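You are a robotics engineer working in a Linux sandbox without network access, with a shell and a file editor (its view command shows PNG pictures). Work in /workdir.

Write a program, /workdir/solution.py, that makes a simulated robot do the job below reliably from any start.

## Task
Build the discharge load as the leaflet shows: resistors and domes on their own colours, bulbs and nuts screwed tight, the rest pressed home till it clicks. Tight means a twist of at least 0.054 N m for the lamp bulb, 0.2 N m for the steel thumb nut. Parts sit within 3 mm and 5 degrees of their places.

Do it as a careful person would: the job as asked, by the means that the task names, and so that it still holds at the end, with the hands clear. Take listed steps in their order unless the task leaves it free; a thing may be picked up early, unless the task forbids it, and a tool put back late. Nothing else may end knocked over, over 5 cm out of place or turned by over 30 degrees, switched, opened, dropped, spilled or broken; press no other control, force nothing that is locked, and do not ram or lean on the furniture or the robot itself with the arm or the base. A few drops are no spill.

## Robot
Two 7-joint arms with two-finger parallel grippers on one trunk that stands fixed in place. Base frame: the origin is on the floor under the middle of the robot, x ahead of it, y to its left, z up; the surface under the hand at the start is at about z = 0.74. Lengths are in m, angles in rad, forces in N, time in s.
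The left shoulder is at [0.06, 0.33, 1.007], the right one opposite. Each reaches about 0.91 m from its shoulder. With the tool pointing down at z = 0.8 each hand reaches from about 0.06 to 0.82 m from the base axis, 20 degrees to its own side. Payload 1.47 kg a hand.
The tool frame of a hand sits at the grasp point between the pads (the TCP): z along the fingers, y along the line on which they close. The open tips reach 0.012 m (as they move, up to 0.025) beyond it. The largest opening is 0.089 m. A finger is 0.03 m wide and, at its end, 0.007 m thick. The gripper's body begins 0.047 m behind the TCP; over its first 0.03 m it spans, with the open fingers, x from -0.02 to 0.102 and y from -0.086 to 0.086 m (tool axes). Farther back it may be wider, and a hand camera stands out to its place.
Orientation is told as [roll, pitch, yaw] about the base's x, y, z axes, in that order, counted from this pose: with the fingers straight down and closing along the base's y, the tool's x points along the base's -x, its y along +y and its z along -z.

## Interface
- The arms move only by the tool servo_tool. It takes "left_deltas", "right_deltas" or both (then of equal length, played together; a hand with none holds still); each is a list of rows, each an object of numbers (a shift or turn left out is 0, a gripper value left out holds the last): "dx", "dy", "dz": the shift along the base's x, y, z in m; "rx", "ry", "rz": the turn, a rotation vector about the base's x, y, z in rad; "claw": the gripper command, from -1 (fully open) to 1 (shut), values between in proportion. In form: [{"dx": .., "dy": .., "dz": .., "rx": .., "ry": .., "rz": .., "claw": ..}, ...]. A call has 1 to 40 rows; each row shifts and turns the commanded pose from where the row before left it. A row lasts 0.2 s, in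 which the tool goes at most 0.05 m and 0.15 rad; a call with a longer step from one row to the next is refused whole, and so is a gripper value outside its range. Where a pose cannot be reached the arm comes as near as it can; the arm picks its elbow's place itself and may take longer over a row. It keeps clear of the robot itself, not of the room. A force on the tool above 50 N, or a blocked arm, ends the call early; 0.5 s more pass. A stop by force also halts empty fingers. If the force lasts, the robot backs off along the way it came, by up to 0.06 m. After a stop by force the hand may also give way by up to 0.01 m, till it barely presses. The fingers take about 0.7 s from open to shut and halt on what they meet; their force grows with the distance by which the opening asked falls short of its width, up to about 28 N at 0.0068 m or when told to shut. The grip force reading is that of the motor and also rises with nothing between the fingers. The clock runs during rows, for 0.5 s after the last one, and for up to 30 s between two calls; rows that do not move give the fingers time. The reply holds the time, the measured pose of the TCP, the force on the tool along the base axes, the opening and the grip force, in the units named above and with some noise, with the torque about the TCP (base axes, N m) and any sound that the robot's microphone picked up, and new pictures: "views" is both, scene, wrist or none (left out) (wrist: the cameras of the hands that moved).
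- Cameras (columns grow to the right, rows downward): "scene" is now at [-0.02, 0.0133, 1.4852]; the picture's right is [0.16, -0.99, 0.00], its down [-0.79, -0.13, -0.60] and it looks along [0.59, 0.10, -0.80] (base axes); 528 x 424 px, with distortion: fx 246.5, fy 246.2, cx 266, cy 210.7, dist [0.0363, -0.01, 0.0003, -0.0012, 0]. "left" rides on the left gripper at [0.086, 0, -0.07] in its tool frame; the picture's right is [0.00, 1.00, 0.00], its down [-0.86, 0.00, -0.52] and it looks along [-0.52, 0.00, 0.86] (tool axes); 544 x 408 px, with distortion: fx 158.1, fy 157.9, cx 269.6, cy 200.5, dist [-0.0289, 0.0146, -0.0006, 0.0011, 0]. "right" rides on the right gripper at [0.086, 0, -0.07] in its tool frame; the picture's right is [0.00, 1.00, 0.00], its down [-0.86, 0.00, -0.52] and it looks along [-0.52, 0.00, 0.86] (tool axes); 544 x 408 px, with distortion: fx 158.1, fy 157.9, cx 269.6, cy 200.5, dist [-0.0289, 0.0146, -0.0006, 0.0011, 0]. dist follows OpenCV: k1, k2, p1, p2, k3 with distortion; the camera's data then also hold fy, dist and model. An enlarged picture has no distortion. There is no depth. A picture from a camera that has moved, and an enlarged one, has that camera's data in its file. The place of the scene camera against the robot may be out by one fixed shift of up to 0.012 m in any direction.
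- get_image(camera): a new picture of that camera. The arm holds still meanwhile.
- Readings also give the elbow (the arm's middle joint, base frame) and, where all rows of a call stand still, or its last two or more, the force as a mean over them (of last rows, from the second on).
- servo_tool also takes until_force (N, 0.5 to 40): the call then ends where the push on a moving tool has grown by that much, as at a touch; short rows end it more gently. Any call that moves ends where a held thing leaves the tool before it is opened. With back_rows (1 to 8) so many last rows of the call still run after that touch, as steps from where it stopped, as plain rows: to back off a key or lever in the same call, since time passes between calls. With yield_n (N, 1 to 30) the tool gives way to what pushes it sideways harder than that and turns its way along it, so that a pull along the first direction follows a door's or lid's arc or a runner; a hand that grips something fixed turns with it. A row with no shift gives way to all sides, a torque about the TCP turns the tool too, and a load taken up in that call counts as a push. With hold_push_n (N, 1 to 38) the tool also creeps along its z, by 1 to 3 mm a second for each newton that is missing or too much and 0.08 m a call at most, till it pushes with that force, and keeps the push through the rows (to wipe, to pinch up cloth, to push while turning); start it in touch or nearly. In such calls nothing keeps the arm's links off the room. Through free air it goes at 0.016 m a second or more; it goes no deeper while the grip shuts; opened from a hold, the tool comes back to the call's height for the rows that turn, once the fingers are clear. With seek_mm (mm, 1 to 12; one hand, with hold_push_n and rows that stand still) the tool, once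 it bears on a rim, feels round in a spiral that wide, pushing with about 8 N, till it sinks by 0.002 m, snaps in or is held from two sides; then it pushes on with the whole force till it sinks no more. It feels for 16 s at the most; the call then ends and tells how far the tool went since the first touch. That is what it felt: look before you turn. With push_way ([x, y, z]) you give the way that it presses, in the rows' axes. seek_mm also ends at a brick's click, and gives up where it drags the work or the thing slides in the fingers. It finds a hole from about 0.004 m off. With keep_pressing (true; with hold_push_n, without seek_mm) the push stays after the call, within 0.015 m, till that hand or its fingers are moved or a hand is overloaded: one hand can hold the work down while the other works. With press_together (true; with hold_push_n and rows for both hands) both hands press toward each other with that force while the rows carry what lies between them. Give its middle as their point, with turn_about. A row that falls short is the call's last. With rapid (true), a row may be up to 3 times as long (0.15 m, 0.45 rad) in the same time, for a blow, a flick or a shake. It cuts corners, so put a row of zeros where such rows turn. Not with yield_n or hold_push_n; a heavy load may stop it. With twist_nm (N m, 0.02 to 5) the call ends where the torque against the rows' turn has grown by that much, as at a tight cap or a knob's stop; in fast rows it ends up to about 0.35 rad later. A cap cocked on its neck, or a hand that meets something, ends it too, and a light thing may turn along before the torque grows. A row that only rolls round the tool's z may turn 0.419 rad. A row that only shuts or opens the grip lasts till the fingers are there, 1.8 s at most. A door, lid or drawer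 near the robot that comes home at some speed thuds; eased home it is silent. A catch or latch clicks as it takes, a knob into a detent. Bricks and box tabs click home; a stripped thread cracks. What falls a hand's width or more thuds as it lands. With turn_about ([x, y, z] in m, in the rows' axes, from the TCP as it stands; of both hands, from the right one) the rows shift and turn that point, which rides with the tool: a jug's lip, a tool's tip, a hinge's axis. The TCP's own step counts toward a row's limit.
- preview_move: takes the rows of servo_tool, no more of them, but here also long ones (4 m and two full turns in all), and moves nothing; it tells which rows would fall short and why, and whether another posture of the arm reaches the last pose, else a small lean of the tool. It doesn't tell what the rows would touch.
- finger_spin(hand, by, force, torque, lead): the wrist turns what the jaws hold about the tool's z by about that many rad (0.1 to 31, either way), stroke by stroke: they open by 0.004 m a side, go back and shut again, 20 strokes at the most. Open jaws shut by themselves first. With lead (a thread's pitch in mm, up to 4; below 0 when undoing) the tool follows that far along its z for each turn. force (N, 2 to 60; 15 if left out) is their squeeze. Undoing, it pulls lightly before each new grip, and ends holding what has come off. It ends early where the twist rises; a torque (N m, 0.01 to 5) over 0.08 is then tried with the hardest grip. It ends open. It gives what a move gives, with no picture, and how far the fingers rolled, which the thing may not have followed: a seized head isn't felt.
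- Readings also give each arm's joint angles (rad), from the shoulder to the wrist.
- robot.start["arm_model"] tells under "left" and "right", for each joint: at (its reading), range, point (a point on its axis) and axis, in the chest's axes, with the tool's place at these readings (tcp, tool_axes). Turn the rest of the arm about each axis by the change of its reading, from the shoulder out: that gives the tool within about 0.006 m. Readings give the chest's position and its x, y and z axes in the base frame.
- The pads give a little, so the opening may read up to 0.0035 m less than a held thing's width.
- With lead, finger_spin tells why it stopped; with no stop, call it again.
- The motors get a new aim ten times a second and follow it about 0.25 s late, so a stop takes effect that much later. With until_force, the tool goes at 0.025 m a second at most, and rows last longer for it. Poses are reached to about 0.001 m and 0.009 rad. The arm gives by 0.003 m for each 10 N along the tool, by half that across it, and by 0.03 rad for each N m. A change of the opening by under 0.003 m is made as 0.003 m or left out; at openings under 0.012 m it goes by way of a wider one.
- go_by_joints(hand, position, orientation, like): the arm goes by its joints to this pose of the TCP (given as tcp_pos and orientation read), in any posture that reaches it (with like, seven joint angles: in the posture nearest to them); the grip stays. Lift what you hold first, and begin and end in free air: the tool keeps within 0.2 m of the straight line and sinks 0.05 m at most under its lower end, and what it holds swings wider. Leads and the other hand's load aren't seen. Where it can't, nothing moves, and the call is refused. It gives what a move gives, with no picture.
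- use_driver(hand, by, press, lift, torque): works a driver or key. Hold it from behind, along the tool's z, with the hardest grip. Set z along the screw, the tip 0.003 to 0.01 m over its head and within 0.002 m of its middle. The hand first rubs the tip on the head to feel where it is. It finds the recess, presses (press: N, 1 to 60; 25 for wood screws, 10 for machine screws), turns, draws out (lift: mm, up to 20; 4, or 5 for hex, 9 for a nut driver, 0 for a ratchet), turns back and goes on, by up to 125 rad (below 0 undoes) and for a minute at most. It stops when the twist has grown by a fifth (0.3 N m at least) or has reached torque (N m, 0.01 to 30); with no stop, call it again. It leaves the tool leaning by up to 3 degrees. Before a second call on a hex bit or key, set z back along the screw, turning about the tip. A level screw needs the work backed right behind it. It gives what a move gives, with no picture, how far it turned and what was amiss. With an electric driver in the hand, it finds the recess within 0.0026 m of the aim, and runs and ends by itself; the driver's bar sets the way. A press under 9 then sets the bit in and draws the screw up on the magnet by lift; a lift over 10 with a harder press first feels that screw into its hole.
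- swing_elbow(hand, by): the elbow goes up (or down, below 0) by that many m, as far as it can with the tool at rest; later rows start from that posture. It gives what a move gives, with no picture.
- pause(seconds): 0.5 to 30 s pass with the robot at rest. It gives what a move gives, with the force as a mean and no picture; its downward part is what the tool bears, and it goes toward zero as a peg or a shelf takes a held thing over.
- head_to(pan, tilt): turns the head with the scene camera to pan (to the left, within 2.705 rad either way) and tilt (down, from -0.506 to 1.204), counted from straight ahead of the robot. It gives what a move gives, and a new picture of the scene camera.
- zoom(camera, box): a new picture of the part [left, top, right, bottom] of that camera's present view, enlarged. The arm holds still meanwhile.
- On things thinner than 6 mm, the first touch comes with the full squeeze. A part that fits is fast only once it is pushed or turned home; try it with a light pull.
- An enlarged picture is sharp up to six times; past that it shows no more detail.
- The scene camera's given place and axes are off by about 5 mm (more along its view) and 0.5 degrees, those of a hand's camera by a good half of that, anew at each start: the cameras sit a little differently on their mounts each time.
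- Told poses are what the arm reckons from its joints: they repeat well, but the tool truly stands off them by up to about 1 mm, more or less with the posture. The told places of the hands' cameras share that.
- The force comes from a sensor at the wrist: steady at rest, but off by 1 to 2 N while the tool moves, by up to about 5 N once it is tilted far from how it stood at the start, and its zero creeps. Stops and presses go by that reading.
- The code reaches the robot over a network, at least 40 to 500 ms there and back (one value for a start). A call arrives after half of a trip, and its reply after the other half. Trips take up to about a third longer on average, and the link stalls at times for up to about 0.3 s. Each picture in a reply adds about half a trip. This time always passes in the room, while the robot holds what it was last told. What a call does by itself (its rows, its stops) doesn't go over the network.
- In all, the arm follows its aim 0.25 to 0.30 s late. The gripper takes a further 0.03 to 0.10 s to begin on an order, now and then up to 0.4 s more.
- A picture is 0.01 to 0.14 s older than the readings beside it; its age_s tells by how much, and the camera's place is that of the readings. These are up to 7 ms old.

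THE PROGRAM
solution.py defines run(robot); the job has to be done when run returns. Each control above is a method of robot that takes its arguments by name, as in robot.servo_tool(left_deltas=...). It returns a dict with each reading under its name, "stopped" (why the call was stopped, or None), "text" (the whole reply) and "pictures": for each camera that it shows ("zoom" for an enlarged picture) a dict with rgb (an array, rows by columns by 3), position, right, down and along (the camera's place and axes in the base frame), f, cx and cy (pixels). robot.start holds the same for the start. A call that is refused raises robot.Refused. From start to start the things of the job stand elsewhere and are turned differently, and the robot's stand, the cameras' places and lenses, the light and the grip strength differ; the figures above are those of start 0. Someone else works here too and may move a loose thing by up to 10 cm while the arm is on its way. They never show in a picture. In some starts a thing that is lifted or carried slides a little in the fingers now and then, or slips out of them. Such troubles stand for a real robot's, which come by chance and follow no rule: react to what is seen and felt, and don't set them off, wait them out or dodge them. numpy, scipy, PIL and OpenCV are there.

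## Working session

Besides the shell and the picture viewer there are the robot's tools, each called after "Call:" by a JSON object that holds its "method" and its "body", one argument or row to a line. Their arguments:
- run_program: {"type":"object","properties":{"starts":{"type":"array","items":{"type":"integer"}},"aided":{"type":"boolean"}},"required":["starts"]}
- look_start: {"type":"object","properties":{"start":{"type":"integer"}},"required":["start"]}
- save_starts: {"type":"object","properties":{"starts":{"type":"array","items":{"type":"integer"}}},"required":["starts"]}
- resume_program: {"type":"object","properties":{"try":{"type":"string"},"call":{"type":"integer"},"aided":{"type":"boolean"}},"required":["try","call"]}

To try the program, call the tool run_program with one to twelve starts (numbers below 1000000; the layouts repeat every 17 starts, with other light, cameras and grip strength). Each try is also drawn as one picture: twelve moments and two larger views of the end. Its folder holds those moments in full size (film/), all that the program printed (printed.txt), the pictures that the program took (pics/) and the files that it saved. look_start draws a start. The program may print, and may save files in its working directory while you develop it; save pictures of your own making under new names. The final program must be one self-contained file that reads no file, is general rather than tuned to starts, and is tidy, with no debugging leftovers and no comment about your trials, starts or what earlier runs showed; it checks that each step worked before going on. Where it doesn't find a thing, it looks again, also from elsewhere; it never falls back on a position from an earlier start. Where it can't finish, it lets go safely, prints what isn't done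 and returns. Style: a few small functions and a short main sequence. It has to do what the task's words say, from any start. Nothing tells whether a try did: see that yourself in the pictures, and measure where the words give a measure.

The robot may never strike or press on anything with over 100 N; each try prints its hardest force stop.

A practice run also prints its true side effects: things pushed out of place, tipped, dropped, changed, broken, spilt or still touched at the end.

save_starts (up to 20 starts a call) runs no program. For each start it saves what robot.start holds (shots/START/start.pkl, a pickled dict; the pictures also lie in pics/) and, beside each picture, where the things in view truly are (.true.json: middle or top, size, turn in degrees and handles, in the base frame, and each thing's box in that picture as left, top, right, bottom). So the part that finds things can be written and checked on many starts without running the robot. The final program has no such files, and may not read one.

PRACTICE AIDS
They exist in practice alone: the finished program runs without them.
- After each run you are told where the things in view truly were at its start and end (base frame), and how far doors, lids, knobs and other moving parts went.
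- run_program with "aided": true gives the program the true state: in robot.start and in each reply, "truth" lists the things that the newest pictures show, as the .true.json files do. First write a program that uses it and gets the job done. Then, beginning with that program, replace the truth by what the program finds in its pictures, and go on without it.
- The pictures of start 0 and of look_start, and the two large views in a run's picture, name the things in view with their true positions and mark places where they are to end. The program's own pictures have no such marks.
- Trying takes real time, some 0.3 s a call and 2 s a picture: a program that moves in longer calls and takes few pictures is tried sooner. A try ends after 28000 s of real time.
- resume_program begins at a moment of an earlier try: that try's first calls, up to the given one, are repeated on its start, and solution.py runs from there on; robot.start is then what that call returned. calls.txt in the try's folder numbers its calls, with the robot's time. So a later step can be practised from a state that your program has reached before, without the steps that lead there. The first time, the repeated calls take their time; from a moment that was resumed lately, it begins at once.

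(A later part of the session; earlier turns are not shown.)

View /workdir/tmp/a.png

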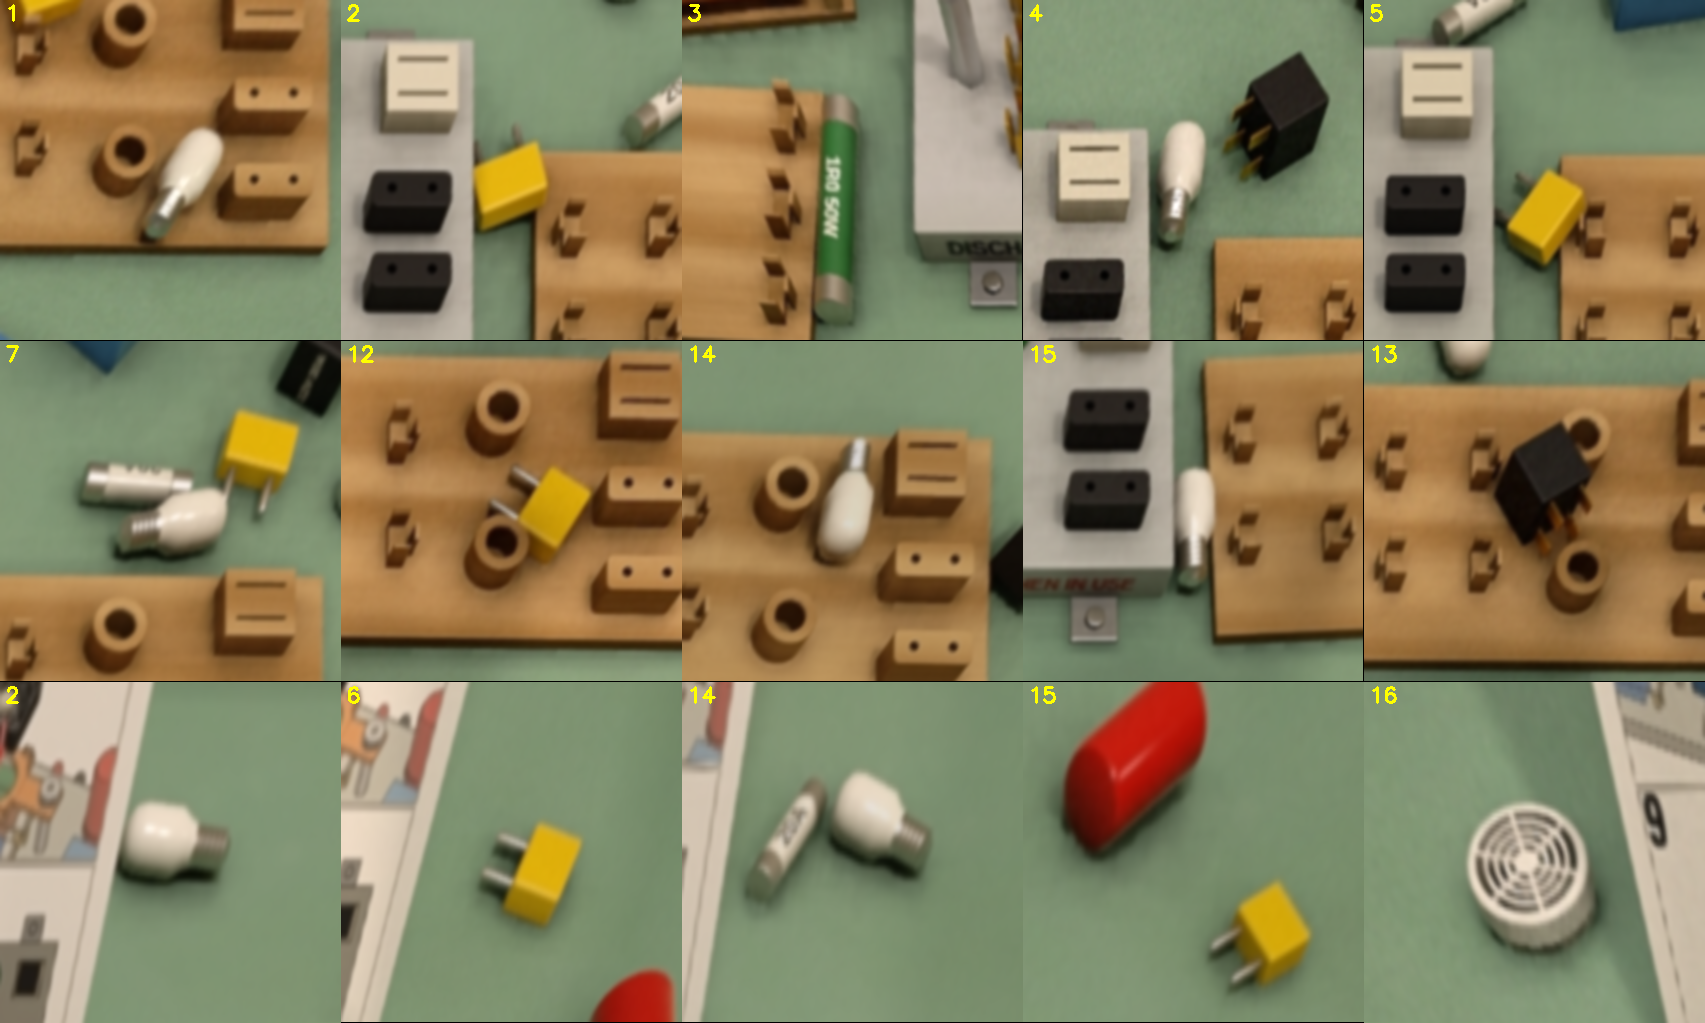

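```bash
cd /workdir && ls -la . src exp tools runs && wc -l src/*
```

```text
.:
total 116
drwxr-xr-x 10 agent agent  4096 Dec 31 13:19 .
drwxr-xr-x 22 root  root   4096 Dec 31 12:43 ..
drwxr-xr-x  2 agent agent  4096 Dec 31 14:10 exp
drwxr-xr-x  2 agent agent  4096 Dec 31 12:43 pics
drwxr-xr-x 25 agent agent  4096 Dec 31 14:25 runs
drwxr-xr-x 19 agent agent  4096 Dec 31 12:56 shots
-rw-r--r--  1 agent agent 71558 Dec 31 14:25 solution.py
drwxr-xr-x  2 agent agent  4096 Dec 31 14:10 src
drwxr-xr-x  3 agent agent  4096 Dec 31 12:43 start0
drwxr-xr-x  2 agent agent  4096 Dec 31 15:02 tmp
drwxr-xr-x  2 agent agent  4096 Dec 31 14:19 tools

exp:
total 28
drwxr-xr-x  2 agent agent 4096 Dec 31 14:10 .
drwxr-xr-x 10 agent agent 4096 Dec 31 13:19 ..
-rw-r--r--  1 agent agent 2841 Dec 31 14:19 dev.py
-rw-r--r--  1 agent agent 2854 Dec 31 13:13 e1.py
-rw-r--r--  1 agent agent 2700 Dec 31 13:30 e2.py
-rw-r--r--  1 agent agent  857 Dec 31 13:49 e3.py
-rw-r--r--  1 agent agent 3639 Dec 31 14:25 e4.py

runs:
total 100
drwxr-xr-x 25 agent agent 4096 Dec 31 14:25 .
drwxr-xr-x 10 agent agent 4096 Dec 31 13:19 ..
drwxr-xr-x  3 agent agent 4096 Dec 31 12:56 002_start1
drwxr-xr-x  4 agent agent 4096 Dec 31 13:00 003_start0
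drwxr-xr-x  4 agent agent 4096 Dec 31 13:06 004_start0
drwxr-xr-x  4 agent agent 4096 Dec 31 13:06 004_start1
drwxr-xr-x  4 agent agent 4096 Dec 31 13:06 004_start2
drwxr-xr-x  4 agent agent 4096 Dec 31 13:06 004_start3
drwxr-xr-x  4 agent agent 4096 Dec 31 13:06 004_start4
drwxr-xr-x  4 agent agent 4096 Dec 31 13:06 004_start5
drwxr-xr-x  4 agent agent 4096 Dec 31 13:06 004_start6
drwxr-xr-x  4 agent agent 4096 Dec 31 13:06 004_start7
drwxr-xr-x  4 agent agent 4096 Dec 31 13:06 004_start8
drwxr-xr-x  4 agent agent 4096 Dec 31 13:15 005_start0
drwxr-xr-x  4 agent agent 4096 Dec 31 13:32 006_start17
drwxr-xr-x  4 agent agent 4096 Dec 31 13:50 007_start26
drwxr-xr-x  4 agent agent 4096 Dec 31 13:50 007_start27
drwxr-xr-x  4 agent agent 4096 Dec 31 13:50 007_start28
drwxr-xr-x  4 agent agent 4096 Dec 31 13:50 007_start29
drwxr-xr-x  4 agent agent 4096 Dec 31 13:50 007_start30
drwxr-xr-x  4 agent agent 4096 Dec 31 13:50 007_start31
drwxr-xr-x  4 agent agent 4096 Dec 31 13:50 007_start32
drwxr-xr-x  4 agent agent 4096 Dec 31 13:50 007_start33
drwxr-xr-x  4 agent agent 4096 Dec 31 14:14 008_start17
drwxr-xr-x  4 agent agent 4096 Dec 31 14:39 009_start17

src:
total 92
drwxr-xr-x  2 agent agent  4096 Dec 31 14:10 .
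drwxr-xr-x 10 agent agent  4096 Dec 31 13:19 ..
-rw-r--r--  1 agent agent  1548 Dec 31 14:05 a_geometry.py
-rw-r--r--  1 agent agent  3642 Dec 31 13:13 b_arm.py
-rw-r--r--  1 agent agent  5701 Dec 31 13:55 c_shapes.py
-rw-r--r--  1 agent agent  1726 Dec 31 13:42 d_hand.py
-rw-r--r--  1 agent agent  4964 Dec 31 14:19 d_kit.py
-rw-r--r--  1 agent agent  4840 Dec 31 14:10 d_things.py
-rw-r--r--  1 agent agent  8120 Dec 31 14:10 e_view.py
-rw-r--r--  1 agent agent  6766 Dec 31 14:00 f_find.py
-rw-r--r--  1 agent agent  1704 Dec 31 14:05 g_terrain.py
-rw-r--r--  1 agent agent  3927 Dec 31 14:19 h_hand.py
-rw-r--r--  1 agent agent 11686 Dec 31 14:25 i_bench.py
-rw-r--r--  1 agent agent  6466 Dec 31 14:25 j_grasp.py
-rw-r--r--  1 agent agent  3975 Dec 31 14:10 k_pick.py

tools:
total 44
drwxr-xr-x  2 agent agent 4096 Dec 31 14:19 .
drwxr-xr-x 10 agent agent 4096 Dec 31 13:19 ..
-rw-r--r--  1 agent agent 2532 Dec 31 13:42 ba.py
-rw-r--r--  1 agent agent 1377 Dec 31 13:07 cam.py
-rw-r--r--  1 agent agent  397 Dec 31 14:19 ed.py
-rw-r--r--  1 agent agent 1304 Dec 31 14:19 fake.py
-rw-r--r--  1 agent agent  602 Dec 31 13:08 kin.py
-rw-r--r--  1 agent agent 1117 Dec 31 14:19 lib.py
-rwxr-xr-x  1 agent agent  355 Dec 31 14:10 mk.sh
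-rw-r--r--  1 agent agent  830 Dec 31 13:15 mont.py
-rw-r--r--  1 agent agent 1102 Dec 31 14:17 track.py
   68 src/a_geometry.py
   59 src/b_arm.py
  112 src/c_shapes.py
   38 src/d_hand.py
   88 src/d_kit.py
   88 src/d_things.py
  164 src/e_view.py
  114 src/f_find.py
   35 src/g_terrain.py
   80 src/h_hand.py
  213 src/i_bench.py
  112 src/j_grasp.py
   80 src/k_pick.py
 1251 total
```

```bash
cd /workdir && cat src/a_geometry.py src/b_arm.py src/c_shapes.py src/d_hand.py src/d_kit.py
```

```text
import collections
import contextlib
import functools
import itertools

import cv2
import numpy as np
from scipy.optimize import least_squares
from scipy.spatial import ConvexHull
from scipy.spatial.transform import Rotation

MM = 0.001
DEG = np.pi / 180
TABLE = 0.74
X, Y, Z = np.eye(3)
DOWN = np.diag([-1.0, 1.0, -1.0, 1.0])


# ---------------------------------------------------------------- poses (4 x 4 matrices)

def shift(x=0.0, y=0.0, z=0.0):
    pose = np.eye(4)
    pose[:3, 3] = x, y, z
    return pose


def turn(vector):
    pose = np.eye(4)
    pose[:3, :3] = cv2.Rodrigues(np.asarray(vector, float))[0]
    return pose


def inverse(pose):
    return np.linalg.inv(pose)


def apply(pose, points):
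    return np.asarray(points) @ pose[:3, :3].T + pose[:3, 3]


def unit(vectors):
    return vectors / (np.linalg.norm(vectors, axis=-1, keepdims=True) + 1e-12)


def turn_between(first, second):
    return Rotation.from_matrix(second[:3, :3] @ first[:3, :3].T).as_rotvec()


def angle(first, second):
    return np.arccos(np.clip(unit(first) @ unit(second), -1, 1))


def wrap(radians):
    return (radians + np.pi) % (2 * np.pi) - np.pi


def swung(pose, yaw):
    """The pose turned about the upright through its own place."""
    return nudged(pose, (0, 0, 0, 0, 0, yaw))


def nudged(pose, values):
    """The pose shifted by the first three values and turned in its place by the next three."""
    return shift(*(pose[:3, 3] + values[:3])) @ turn(values[3:6]) @ shift(*-pose[:3, 3]) @ pose


def first(pair):
    return pair[0]


# ---------------------------------------------------------------- arm kinematics

class Arm:
    """Joint angles for poses, and where the links are. The link sizes come from the robot's own arm model."""

    def __init__(self, model, chest):
        self.axes, self.points = unit(np.array(model["axis"])), np.array(model["point"]) + chest
        self.tool = shift(*(model["tcp"] + chest))
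        self.tool[:3, :3] = Rotation.from_matrix(np.transpose(model["tool_axes"])).as_matrix()
        self.limits = np.array(model["range"])
        upright = self.frames(-np.array([model["at"]]))[0]
        self.axes = np.round([frame[:3, :3] @ axis for frame, axis in zip(upright, self.axes)])
        self.points = np.array([apply(frame, point) for frame, point in zip(upright, self.points)])
        self.tool = upright[6] @ self.tool
        self.shoulder = self.points[1]

    def frames(self, postures):
        """How each link has moved from the posture with all joints at zero."""
        moved, frames = np.eye(4), []
        for axis, point, angles in zip(self.axes, self.points, np.transpose(postures)):
            joint = np.tile(np.eye(4), (len(angles), 1, 1))
            joint[:, :3, :3] = Rotation.from_rotvec(np.outer(angles, axis)).as_matrix()
            joint[:, :3, 3] = point - joint[:, :3, :3] @ point
            moved = moved @ joint
            frames.append(moved)
        return np.stack(frames, 1)

    def postures(self, pose, margin=0.06):
        """The postures that reach a pose, found in closed form for a sweep of the last joint."""
        last = np.arange(self.limits[6, 0] + margin, self.limits[6, 1] - margin, 0.03)
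        hand = pose @ inverse(self.tool) @ self.frames(np.outer(-last, np.eye(7)[6]))[:, 6]
        reach = hand[:, :3, :3] @ self.points[5] + hand[:, :3, 3] - self.shoulder
        upper, lower = self.points[3] - self.shoulder, self.points[5] - self.points[3]
        with np.errstate(invalid="ignore"):
            bend = np.arccos((np.sum(reach ** 2, 1) - upper @ upper - lower @ lower)
                             / (2 * np.linalg.norm(upper) * np.linalg.norm(lower)))
            elbow = bend + np.arctan2(upper[0], upper[2]) - np.arctan2(lower[0], lower[2])
            slope = np.arctan2(upper[0] + lower[0] * np.cos(elbow) + lower[2] * np.sin(elbow),
                               upper[2] - lower[0] * np.sin(elbow) + lower[2] * np.cos(elbow))
            line, pitch_axis, lean = unit(reach), hand[:, :3, 1], (elbow - slope)[:, None]
            along = np.sum(line * pitch_axis, 1, keepdims=True)
            across = unit(pitch_axis - along * line)
            share = -along / np.sqrt(1 - along ** 2) / np.tan(lean)
            rest = np.sqrt(1 - share ** 2) * np.cross(across, line)
        found = []
        for inward in (share * across + rest, share * across - rest):
            hinge = np.cross(line, inward)
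            forearm = line * np.cos(lean) + inward * np.sin(lean)
            upper_arm = line * np.cos(slope)[:, None] - inward * np.sin(slope)[:, None]
            for side in (1, -1):
                swivel = side * unit(np.cross(Z, upper_arm))
                chain = [Y, Z, swivel, upper_arm, hinge, forearm, pitch_axis, hand[:, :3, 2]]
                angles = [np.arctan2(np.sum(np.cross(a, b) * axis, 1), np.sum(a * b, 1))
                          for a, axis, b in zip(chain, chain[1:], chain[2:])]
                found.append(np.column_stack([np.transpose(angles) * self.axes[:6].sum(1), last]))
        found = np.concatenate(found)
        return found[np.all((found >= self.limits[:, 0] + margin) & (found <= self.limits[:, 1] - margin), 1)]


# ---------------------------------------------------------------- shapes made of convex solids

def box(colour, size, heights, at=(0, 0), corner=0.0):
    """An upright box; sizes in mm."""
    sweep = np.linspace(0, np.pi / 2, 5 if corner else 1)
    arc = np.array(size) / 2 - corner + corner * np.column_stack([np.cos(sweep), np.sin(sweep)])
    return colour, np.array([(at[0] + sx * x, at[1] + sy * y, z)
                             for x, y in arc for sx in (-1, 1) for sy in (-1, 1) for z in heights])


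def lathe(colour, profile, at=(0, 0), sides=28):
    """An upright round solid from (radius, height) pairs in mm."""
    sweep = np.arange(sides) * 2 * np.pi / sides
    return colour, np.array([(at[0] + r * np.cos(a), at[1] + r * np.sin(a), z) for r, z in profile for a in sweep])


def rod(colour, radius, heights, at=(0, 0), sides=28):
    return lathe(colour, [(radius, z) for z in heights], at, sides)


def along_y(solid):
    return solid[0], solid[1][:, [0, 2, 1]]


def flat(height):
    """The heights of a mark or a hole drawn on a face."""
    return height - 0.02, height + 0.02


def thinned(rows, most):
    return rows[np.linspace(0, len(rows) - 1, most).astype(int)] if len(rows) > most else rows


class Shape:
    """Coloured convex solids, with points sampled on their faces and edges. A later solid covers an earlier one."""

    def __init__(self, solids, step=1.5):
        self.colours = [colour for colour, _ in solids]
        self.hulls = [ConvexHull(points * MM) for _, points in solids]
        planes = [np.unique(hull.equations.round(7), axis=0) for hull in self.hulls]
        self.planes = np.concatenate(planes).astype(np.float32)
        self.firsts = np.cumsum([0] + [len(p) for p in planes[:-1]])
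        self.corners = np.concatenate([hull.points for hull in self.hulls])
        self.radius = np.linalg.norm(self.corners, axis=1).max()
        self.edges = self.exposed([self.edge_samples(hull, step * MM) for hull in self.hulls])
        self.faces = self.exposed([self.face_samples(hull, 1.5 * step * MM) for hull in self.hulls], covered=True)
        self.colour = self.colours[0]
        self.girth = np.median(np.ptp(self.corners, axis=0))

    @staticmethod
    def edge_samples(hull, step):
        """Rows of point, direction and the normals of the two faces that meet there."""
        rows = []
        for face, (corners, others) in enumerate(zip(hull.simplices, hull.neighbors)):
            for k, other in enumerate(others):
                first, second = hull.equations[[face, other], :3]
                a, b = hull.points[np.delete(corners, k)]
                length = np.linalg.norm(b - a)
                if other > face and first @ second < 0.9999 and length > 0.3 * MM:
                    count = int(np.ceil(length / step))
                    rows += [[*(a + (b - a) * (i + 0.5) / count), *(b - a) / length, *first, *second]
                             for i in range(count)]
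        return np.array(rows)

    @staticmethod
    def face_samples(hull, step):
        """Rows of point and normal, evenly spread."""
        a, b, c = hull.points[hull.simplices].transpose(1, 0, 2)
        areas = np.cumsum(np.linalg.norm(np.cross(b - a, c - a), axis=1)) / 2
        face = np.searchsorted(areas, np.arange(0, areas[-1], step ** 2))
        u, v = np.sort(np.outer(np.arange(len(face)) + 1, [0.75488, 0.56984]) % 1).T[..., None]
        return np.hstack([a[face] * u + b[face] * (v - u) + c[face] * (1 - v), hull.equations[face, :3]])

    def exposed(self, samples, covered=False):
        """The samples that lie inside no other solid, each with the number of its solid in the last column."""
        kept = []
        for number, rows in enumerate(samples):
            depth = self.distances(rows[:, :3])
            hidden = (depth < -0.1 * MM).any(1) | (covered & (depth[:, number + 1:] < 0.05 * MM).any(1))
            kept.append(np.column_stack([rows, np.full(len(rows), number)])[~hidden])
        return np.concatenate(kept)

    def distances(self, points):
        """How far each point is outside each solid, at least; below zero inside."""
        beyond = np.float32(points) @ self.planes[:, :3].T + self.planes[:, 3]
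        return np.maximum.reduceat(beyond, self.firsts, axis=1)

    def hides(self, points, eye):
        """Which points the shape hides from the eye."""
        beyond = np.float32(points) @ self.planes[:, :3].T + (self.planes[:, 3] + np.float32(0.1 * MM))
        rate = np.float32(eye - points) @ self.planes[:, :3].T
        with np.errstate(divide="ignore", invalid="ignore"):
            crossing = -beyond / rate
        enters = np.maximum.reduceat(np.where(rate < 0, crossing, 0), self.firsts, axis=1)
        leaves = np.minimum.reduceat(np.where(rate >= 0, crossing, 1), self.firsts, axis=1)
        return (enters < leaves).any(1)

    def outline(self, eye, most=3000):
        """The samples of the edges that show from the eye: silhouettes and sharp creases."""
        sight = eye - self.edges[:, :3]
        first, second = (np.sum(self.edges[:, k:k + 3] * sight, 1) > 0 for k in (6, 9))
        sharp = np.sum(self.edges[:, 6:9] * self.edges[:, 9:12], 1) < 0.3
        edges = thinned(self.edges[(first != second) | (first & sharp)], most)
        return edges[~self.hides(edges[:, :3], eye)]

    def surface(self, eye, most):
        """The samples of the faces that show from the eye, thinned out where they are seen at a slant."""
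        facing = np.sum(self.faces[:, 3:6] * unit(eye - self.faces[:, :3]), 1)
        faces = thinned(self.faces[facing > 0.1 + 0.9 * (np.arange(len(facing)) * 0.618 % 1)], most)
        return faces[~self.hides(faces[:, :3], eye)]


# ---------------------------------------------------------------- the hand's shape, in mm along the tool's axes

WIDEST = 0.089


def tip_reach(width):
    """How far the finger tips are beyond the TCP; the fingers swing on links 55 mm long."""
    return np.sqrt(0.055 ** 2 - (width / 2 - 0.009) ** 2) - 0.030


def slab(*sections):
    """A solid through rectangles, each given as (x from, x to, y from, y to, z)."""
    return "black", np.array([(x, y, z) for *xs, y0, y1, z in sections for x in xs for y in (y0, y1)], float)


def finger_solids(width, side):
    y, z = side * width / MM / 2, tip_reach(width) / MM
    return [slab((-15, 15, y, y + side * 7, z), (-15, 15, y, y + side * 7, z - 40)),
            slab((-15, 15, y + side * 5, y + side * 12, z - 12), (-15, 15, y + side * 5, y + side * 12, z - 40)),
            slab((-15, 15, y + side * 5, y + side * 17, z - 41), (-15, 15, side * 13, side * 27, -72)),
            slab((-8, 8, y + side * 8, y + side * 14, z - 38), (-8, 8, y + side * 14, y + side * 33, z - 57),
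                 (-8, 8, side * 30, y + side * 44, z - 73), (-8, 8, side * 30, side * 50, -95))]


def hand_solids(width):
    return [*finger_solids(width, -1), *finger_solids(width, 1),
            slab((-20, 20, -46, 46, -47), (-32, 32, -52, 52, -95), (-38, 38, -44, 44, -150)),
            slab((-60, -30, -17, 17, -88), (-60, -30, -17, 17, -126)),
            slab((30, 42, -6, 6, -130), (84, 96, -6, 6, -86)),
            slab((95, 99, -14, 14, -63), (74, 112, -14, 14, -77), (74, 112, -14, 14, -88), (86, 90, -14, 14, -102)),
            rod("white", 40, (-185, -150), sides=12)]


@functools.cache
def hand_shape(millimetres):
    return Shape(hand_solids(millimetres * MM), step=4)


# ---------------------------------------------------------------- the kit, in mm; each part stands as it is fitted

PAIR = (-1, 1)
CORNERS = list(itertools.product(PAIR, PAIR))


def cartridge(colour, radius, length, cap):
    body = rod(colour, radius - 0.2, (cap - length / 2, length / 2 - cap))
    caps = [rod("steel", radius, (s * (length / 2 - cap), s * length / 2)) for s in PAIR]
    return Shape([along_y(solid) for solid in (body, *caps)])


def dome(colour):
    return Shape([lathe(colour, [(18.4, -29), (17.9, 26.6), (14.5, 29)]), rod("shade", 16.2, flat(-29))])


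def clips(colour, at, span, gap, stop, heights):
    """The two clips and end stops that hold a cartridge."""
    foot, floor, top, stop_top = heights
    x, y = at
    return [*[box(colour, (1.4, 8), (foot, top), (x + s * (gap / 2 + 0.7), y + t * span / 2)) for s, t in CORNERS],
            *[box(colour, (gap, 8), (foot, floor), (x, y + s * span / 2)) for s in PAIR],
            *[box(colour, (8, 1.4), (foot, stop_top), (x, y + s * stop)) for s in PAIR]]


def relay_socket(colour, heights, x, y):
    return [box(colour, (32, 34), heights, (x, y)), *[box(None, (2, 24), flat(heights[1]), (x + s * 8, y)) for s in PAIR]]


def plug_socket(colour, heights, x, y):
    return [box(colour, (16, 38), heights, (x, y), 3),
            *[rod(None, 2.25, flat(heights[1]), (x, y + s * 9.5), 12) for s in PAIR]]


def lamp_socket(colour, at):
    return [rod(colour, 20, (22, 28), at), rod("white", 15, (28, 36.4), at), rod("white", 10.9, (36.4, 43.2), at),
            rod(None, 7.3, flat(43.2), at)]


BOARD = Shape([
    box("grey", (149, 369), (0, 22)),
    *[box("steel", (22, 23), (0, 3), (s * 85.5, t * 150)) for s, t in CORNERS],
    *[rod("steel", 4.5, (3, 5.5), (s * 86, t * 150), 12) for s, t in CORNERS],
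    *[box(colour, (19, 12), (6, 16), (84, y)) for colour, y in (("red", 40), ("black", 10))],
    *[box(colour, (22, 52), flat(22), (x, 85.1)) for colour, x in (("green", 34), ("brown", 0), ("blue", -34))],
    *[solid for x in (34, 0, -34) for solid in clips("brass", (x, 85.1), 88, 21, 52.2, (22, 29.8, 41, 38.7))],
    *[rod("steel", 7, (22, 67), (0, y), 6) for y in (13, 157.2)],
    *[rod("steel", 3, (67, 86), (0, y), 12) for y in (13, 157.2)],
    *lamp_socket("red", (44, -42)), *lamp_socket("green", (44, -98)), *relay_socket("white", (22, 35), 44, -156),
    *plug_socket("black", (22, 39.2), -12, -150), *plug_socket("black", (22, 39.2), -50, -150),
    box("black", (51, 60), (22, 29), (-34, -62)),
    *[solid for x in (-19, -49) for solid in clips("brass", (x, -62), 39, 17, 27.6, (29, 33, 42, 36.5))],
], step=2.5)
PLINTH = Shape([box("grey", (147, 367), (0, 21))], step=20)
SMALL_RACK = Shape([
    box("wood", (124, 124), (0, 7.6)),
    *[solid for x in (-42, 0, 42) for solid in clips("wood", (x, 0), 92, 19.5, 52.2, (7.6, 12, 22, 22))],
], step=2.5)
LARGE_RACK = Shape([
    box("wood", (136, 210), (0, 7.6)),
    *[solid for x in (-25, 25) for solid in clips("wood", (x, 68.5), 42, 15.6, 28.3, (7.6, 12, 20, 19))],
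    *[solid for x in (-31, 31) for solid in (rod("wood", 12, (7.6, 20.5), (x, 0)), rod(None, 7.3, flat(20.5), (x, 0)))],
    *relay_socket("wood", (7.6, 20.5), 44, -68.3),
    *plug_socket("wood", (7.6, 24.5), -6, -68.3), *plug_socket("wood", (7.6, 24.5), -48, -68.3),
], step=2.5)
STAND = Shape([box("wood", (72, 110), (0, 5)), *[box("wood", (72, 7.5), (5, 16), (0, s * 46)) for s in PAIR],
               *[box("wood", (18, 7.5), (16, 22), (s * 27, t * 46)) for s, t in CORNERS]], step=2.5)
LEAFLET = Shape([("white", np.array([(x, s * 215, z) for x, z in ((-29, -50), (123, 214), (136, -50)) for s in PAIR]))],
                step=6)
FUSE = cartridge("white", 7.15, 51, 9.5)
BULB = Shape([lathe("white", [(6.5, -7.7), (11, 0.6), (11, 18.5), (8.6, 23.5), (3.2, 26)]),
              lathe("steel", [(3, -25), (6.4, -22.7), (6.4, -7.7)])], step=1.2)
PLUG = Shape([box("yellow", (12.4, 31.6), (-3.8, 19.8)),
              *[rod("steel", 1.9, (-19.8, -3.8), (0, s * 9.5), 12) for s in PAIR]], step=1.2)
RELAY = Shape([box("black", (27.7, 27.7), (-8.5, 20.4)),
               *[box("brass", (0.8, 4.6), (-20.4, -8.5), (s * 8, t * 8)) for s, t in CORNERS]], step=1.2)
NUT = Shape([rod("steel", 12.3, (-6.5, 6.5)), rod("shade", 3.2, flat(6.5), sides=12)], step=1.2)
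COVER = Shape([box("sky", (57.2, 66), (-16.2, 16.2))], step=2)
FAN = Shape([box("black", (60, 60), (-12.5, 12.5), corner=3), rod("white", 9.2, flat(12.5))], step=2)
GUARD = Shape([rod("white", 29.5, (-2, 8)), rod(None, 27, (-8, -2)), rod("grey", 25, flat(8)), rod("white", 6, flat(8))])
BRIDGE = Shape([
    box("orange", (68, 68), (-5.5, -1.2)), *[box("orange", (30, 50), (-5.5, -1.2), (0, s * 59)) for s in PAIR],
    rod(None, 26, flat(-1.2)), *[rod(None, 3.7, flat(-1.2), (0, s * 72), 12) for s in PAIR],
    *[box("orange", size, (-1.2, 5.3), (s * x, t * y)) for s, t in CORNERS
      for size, x, y in (((3.4, 11), 32.3, 24.6), ((11, 3.4), 24.6, 32.3))],
], step=2)
```

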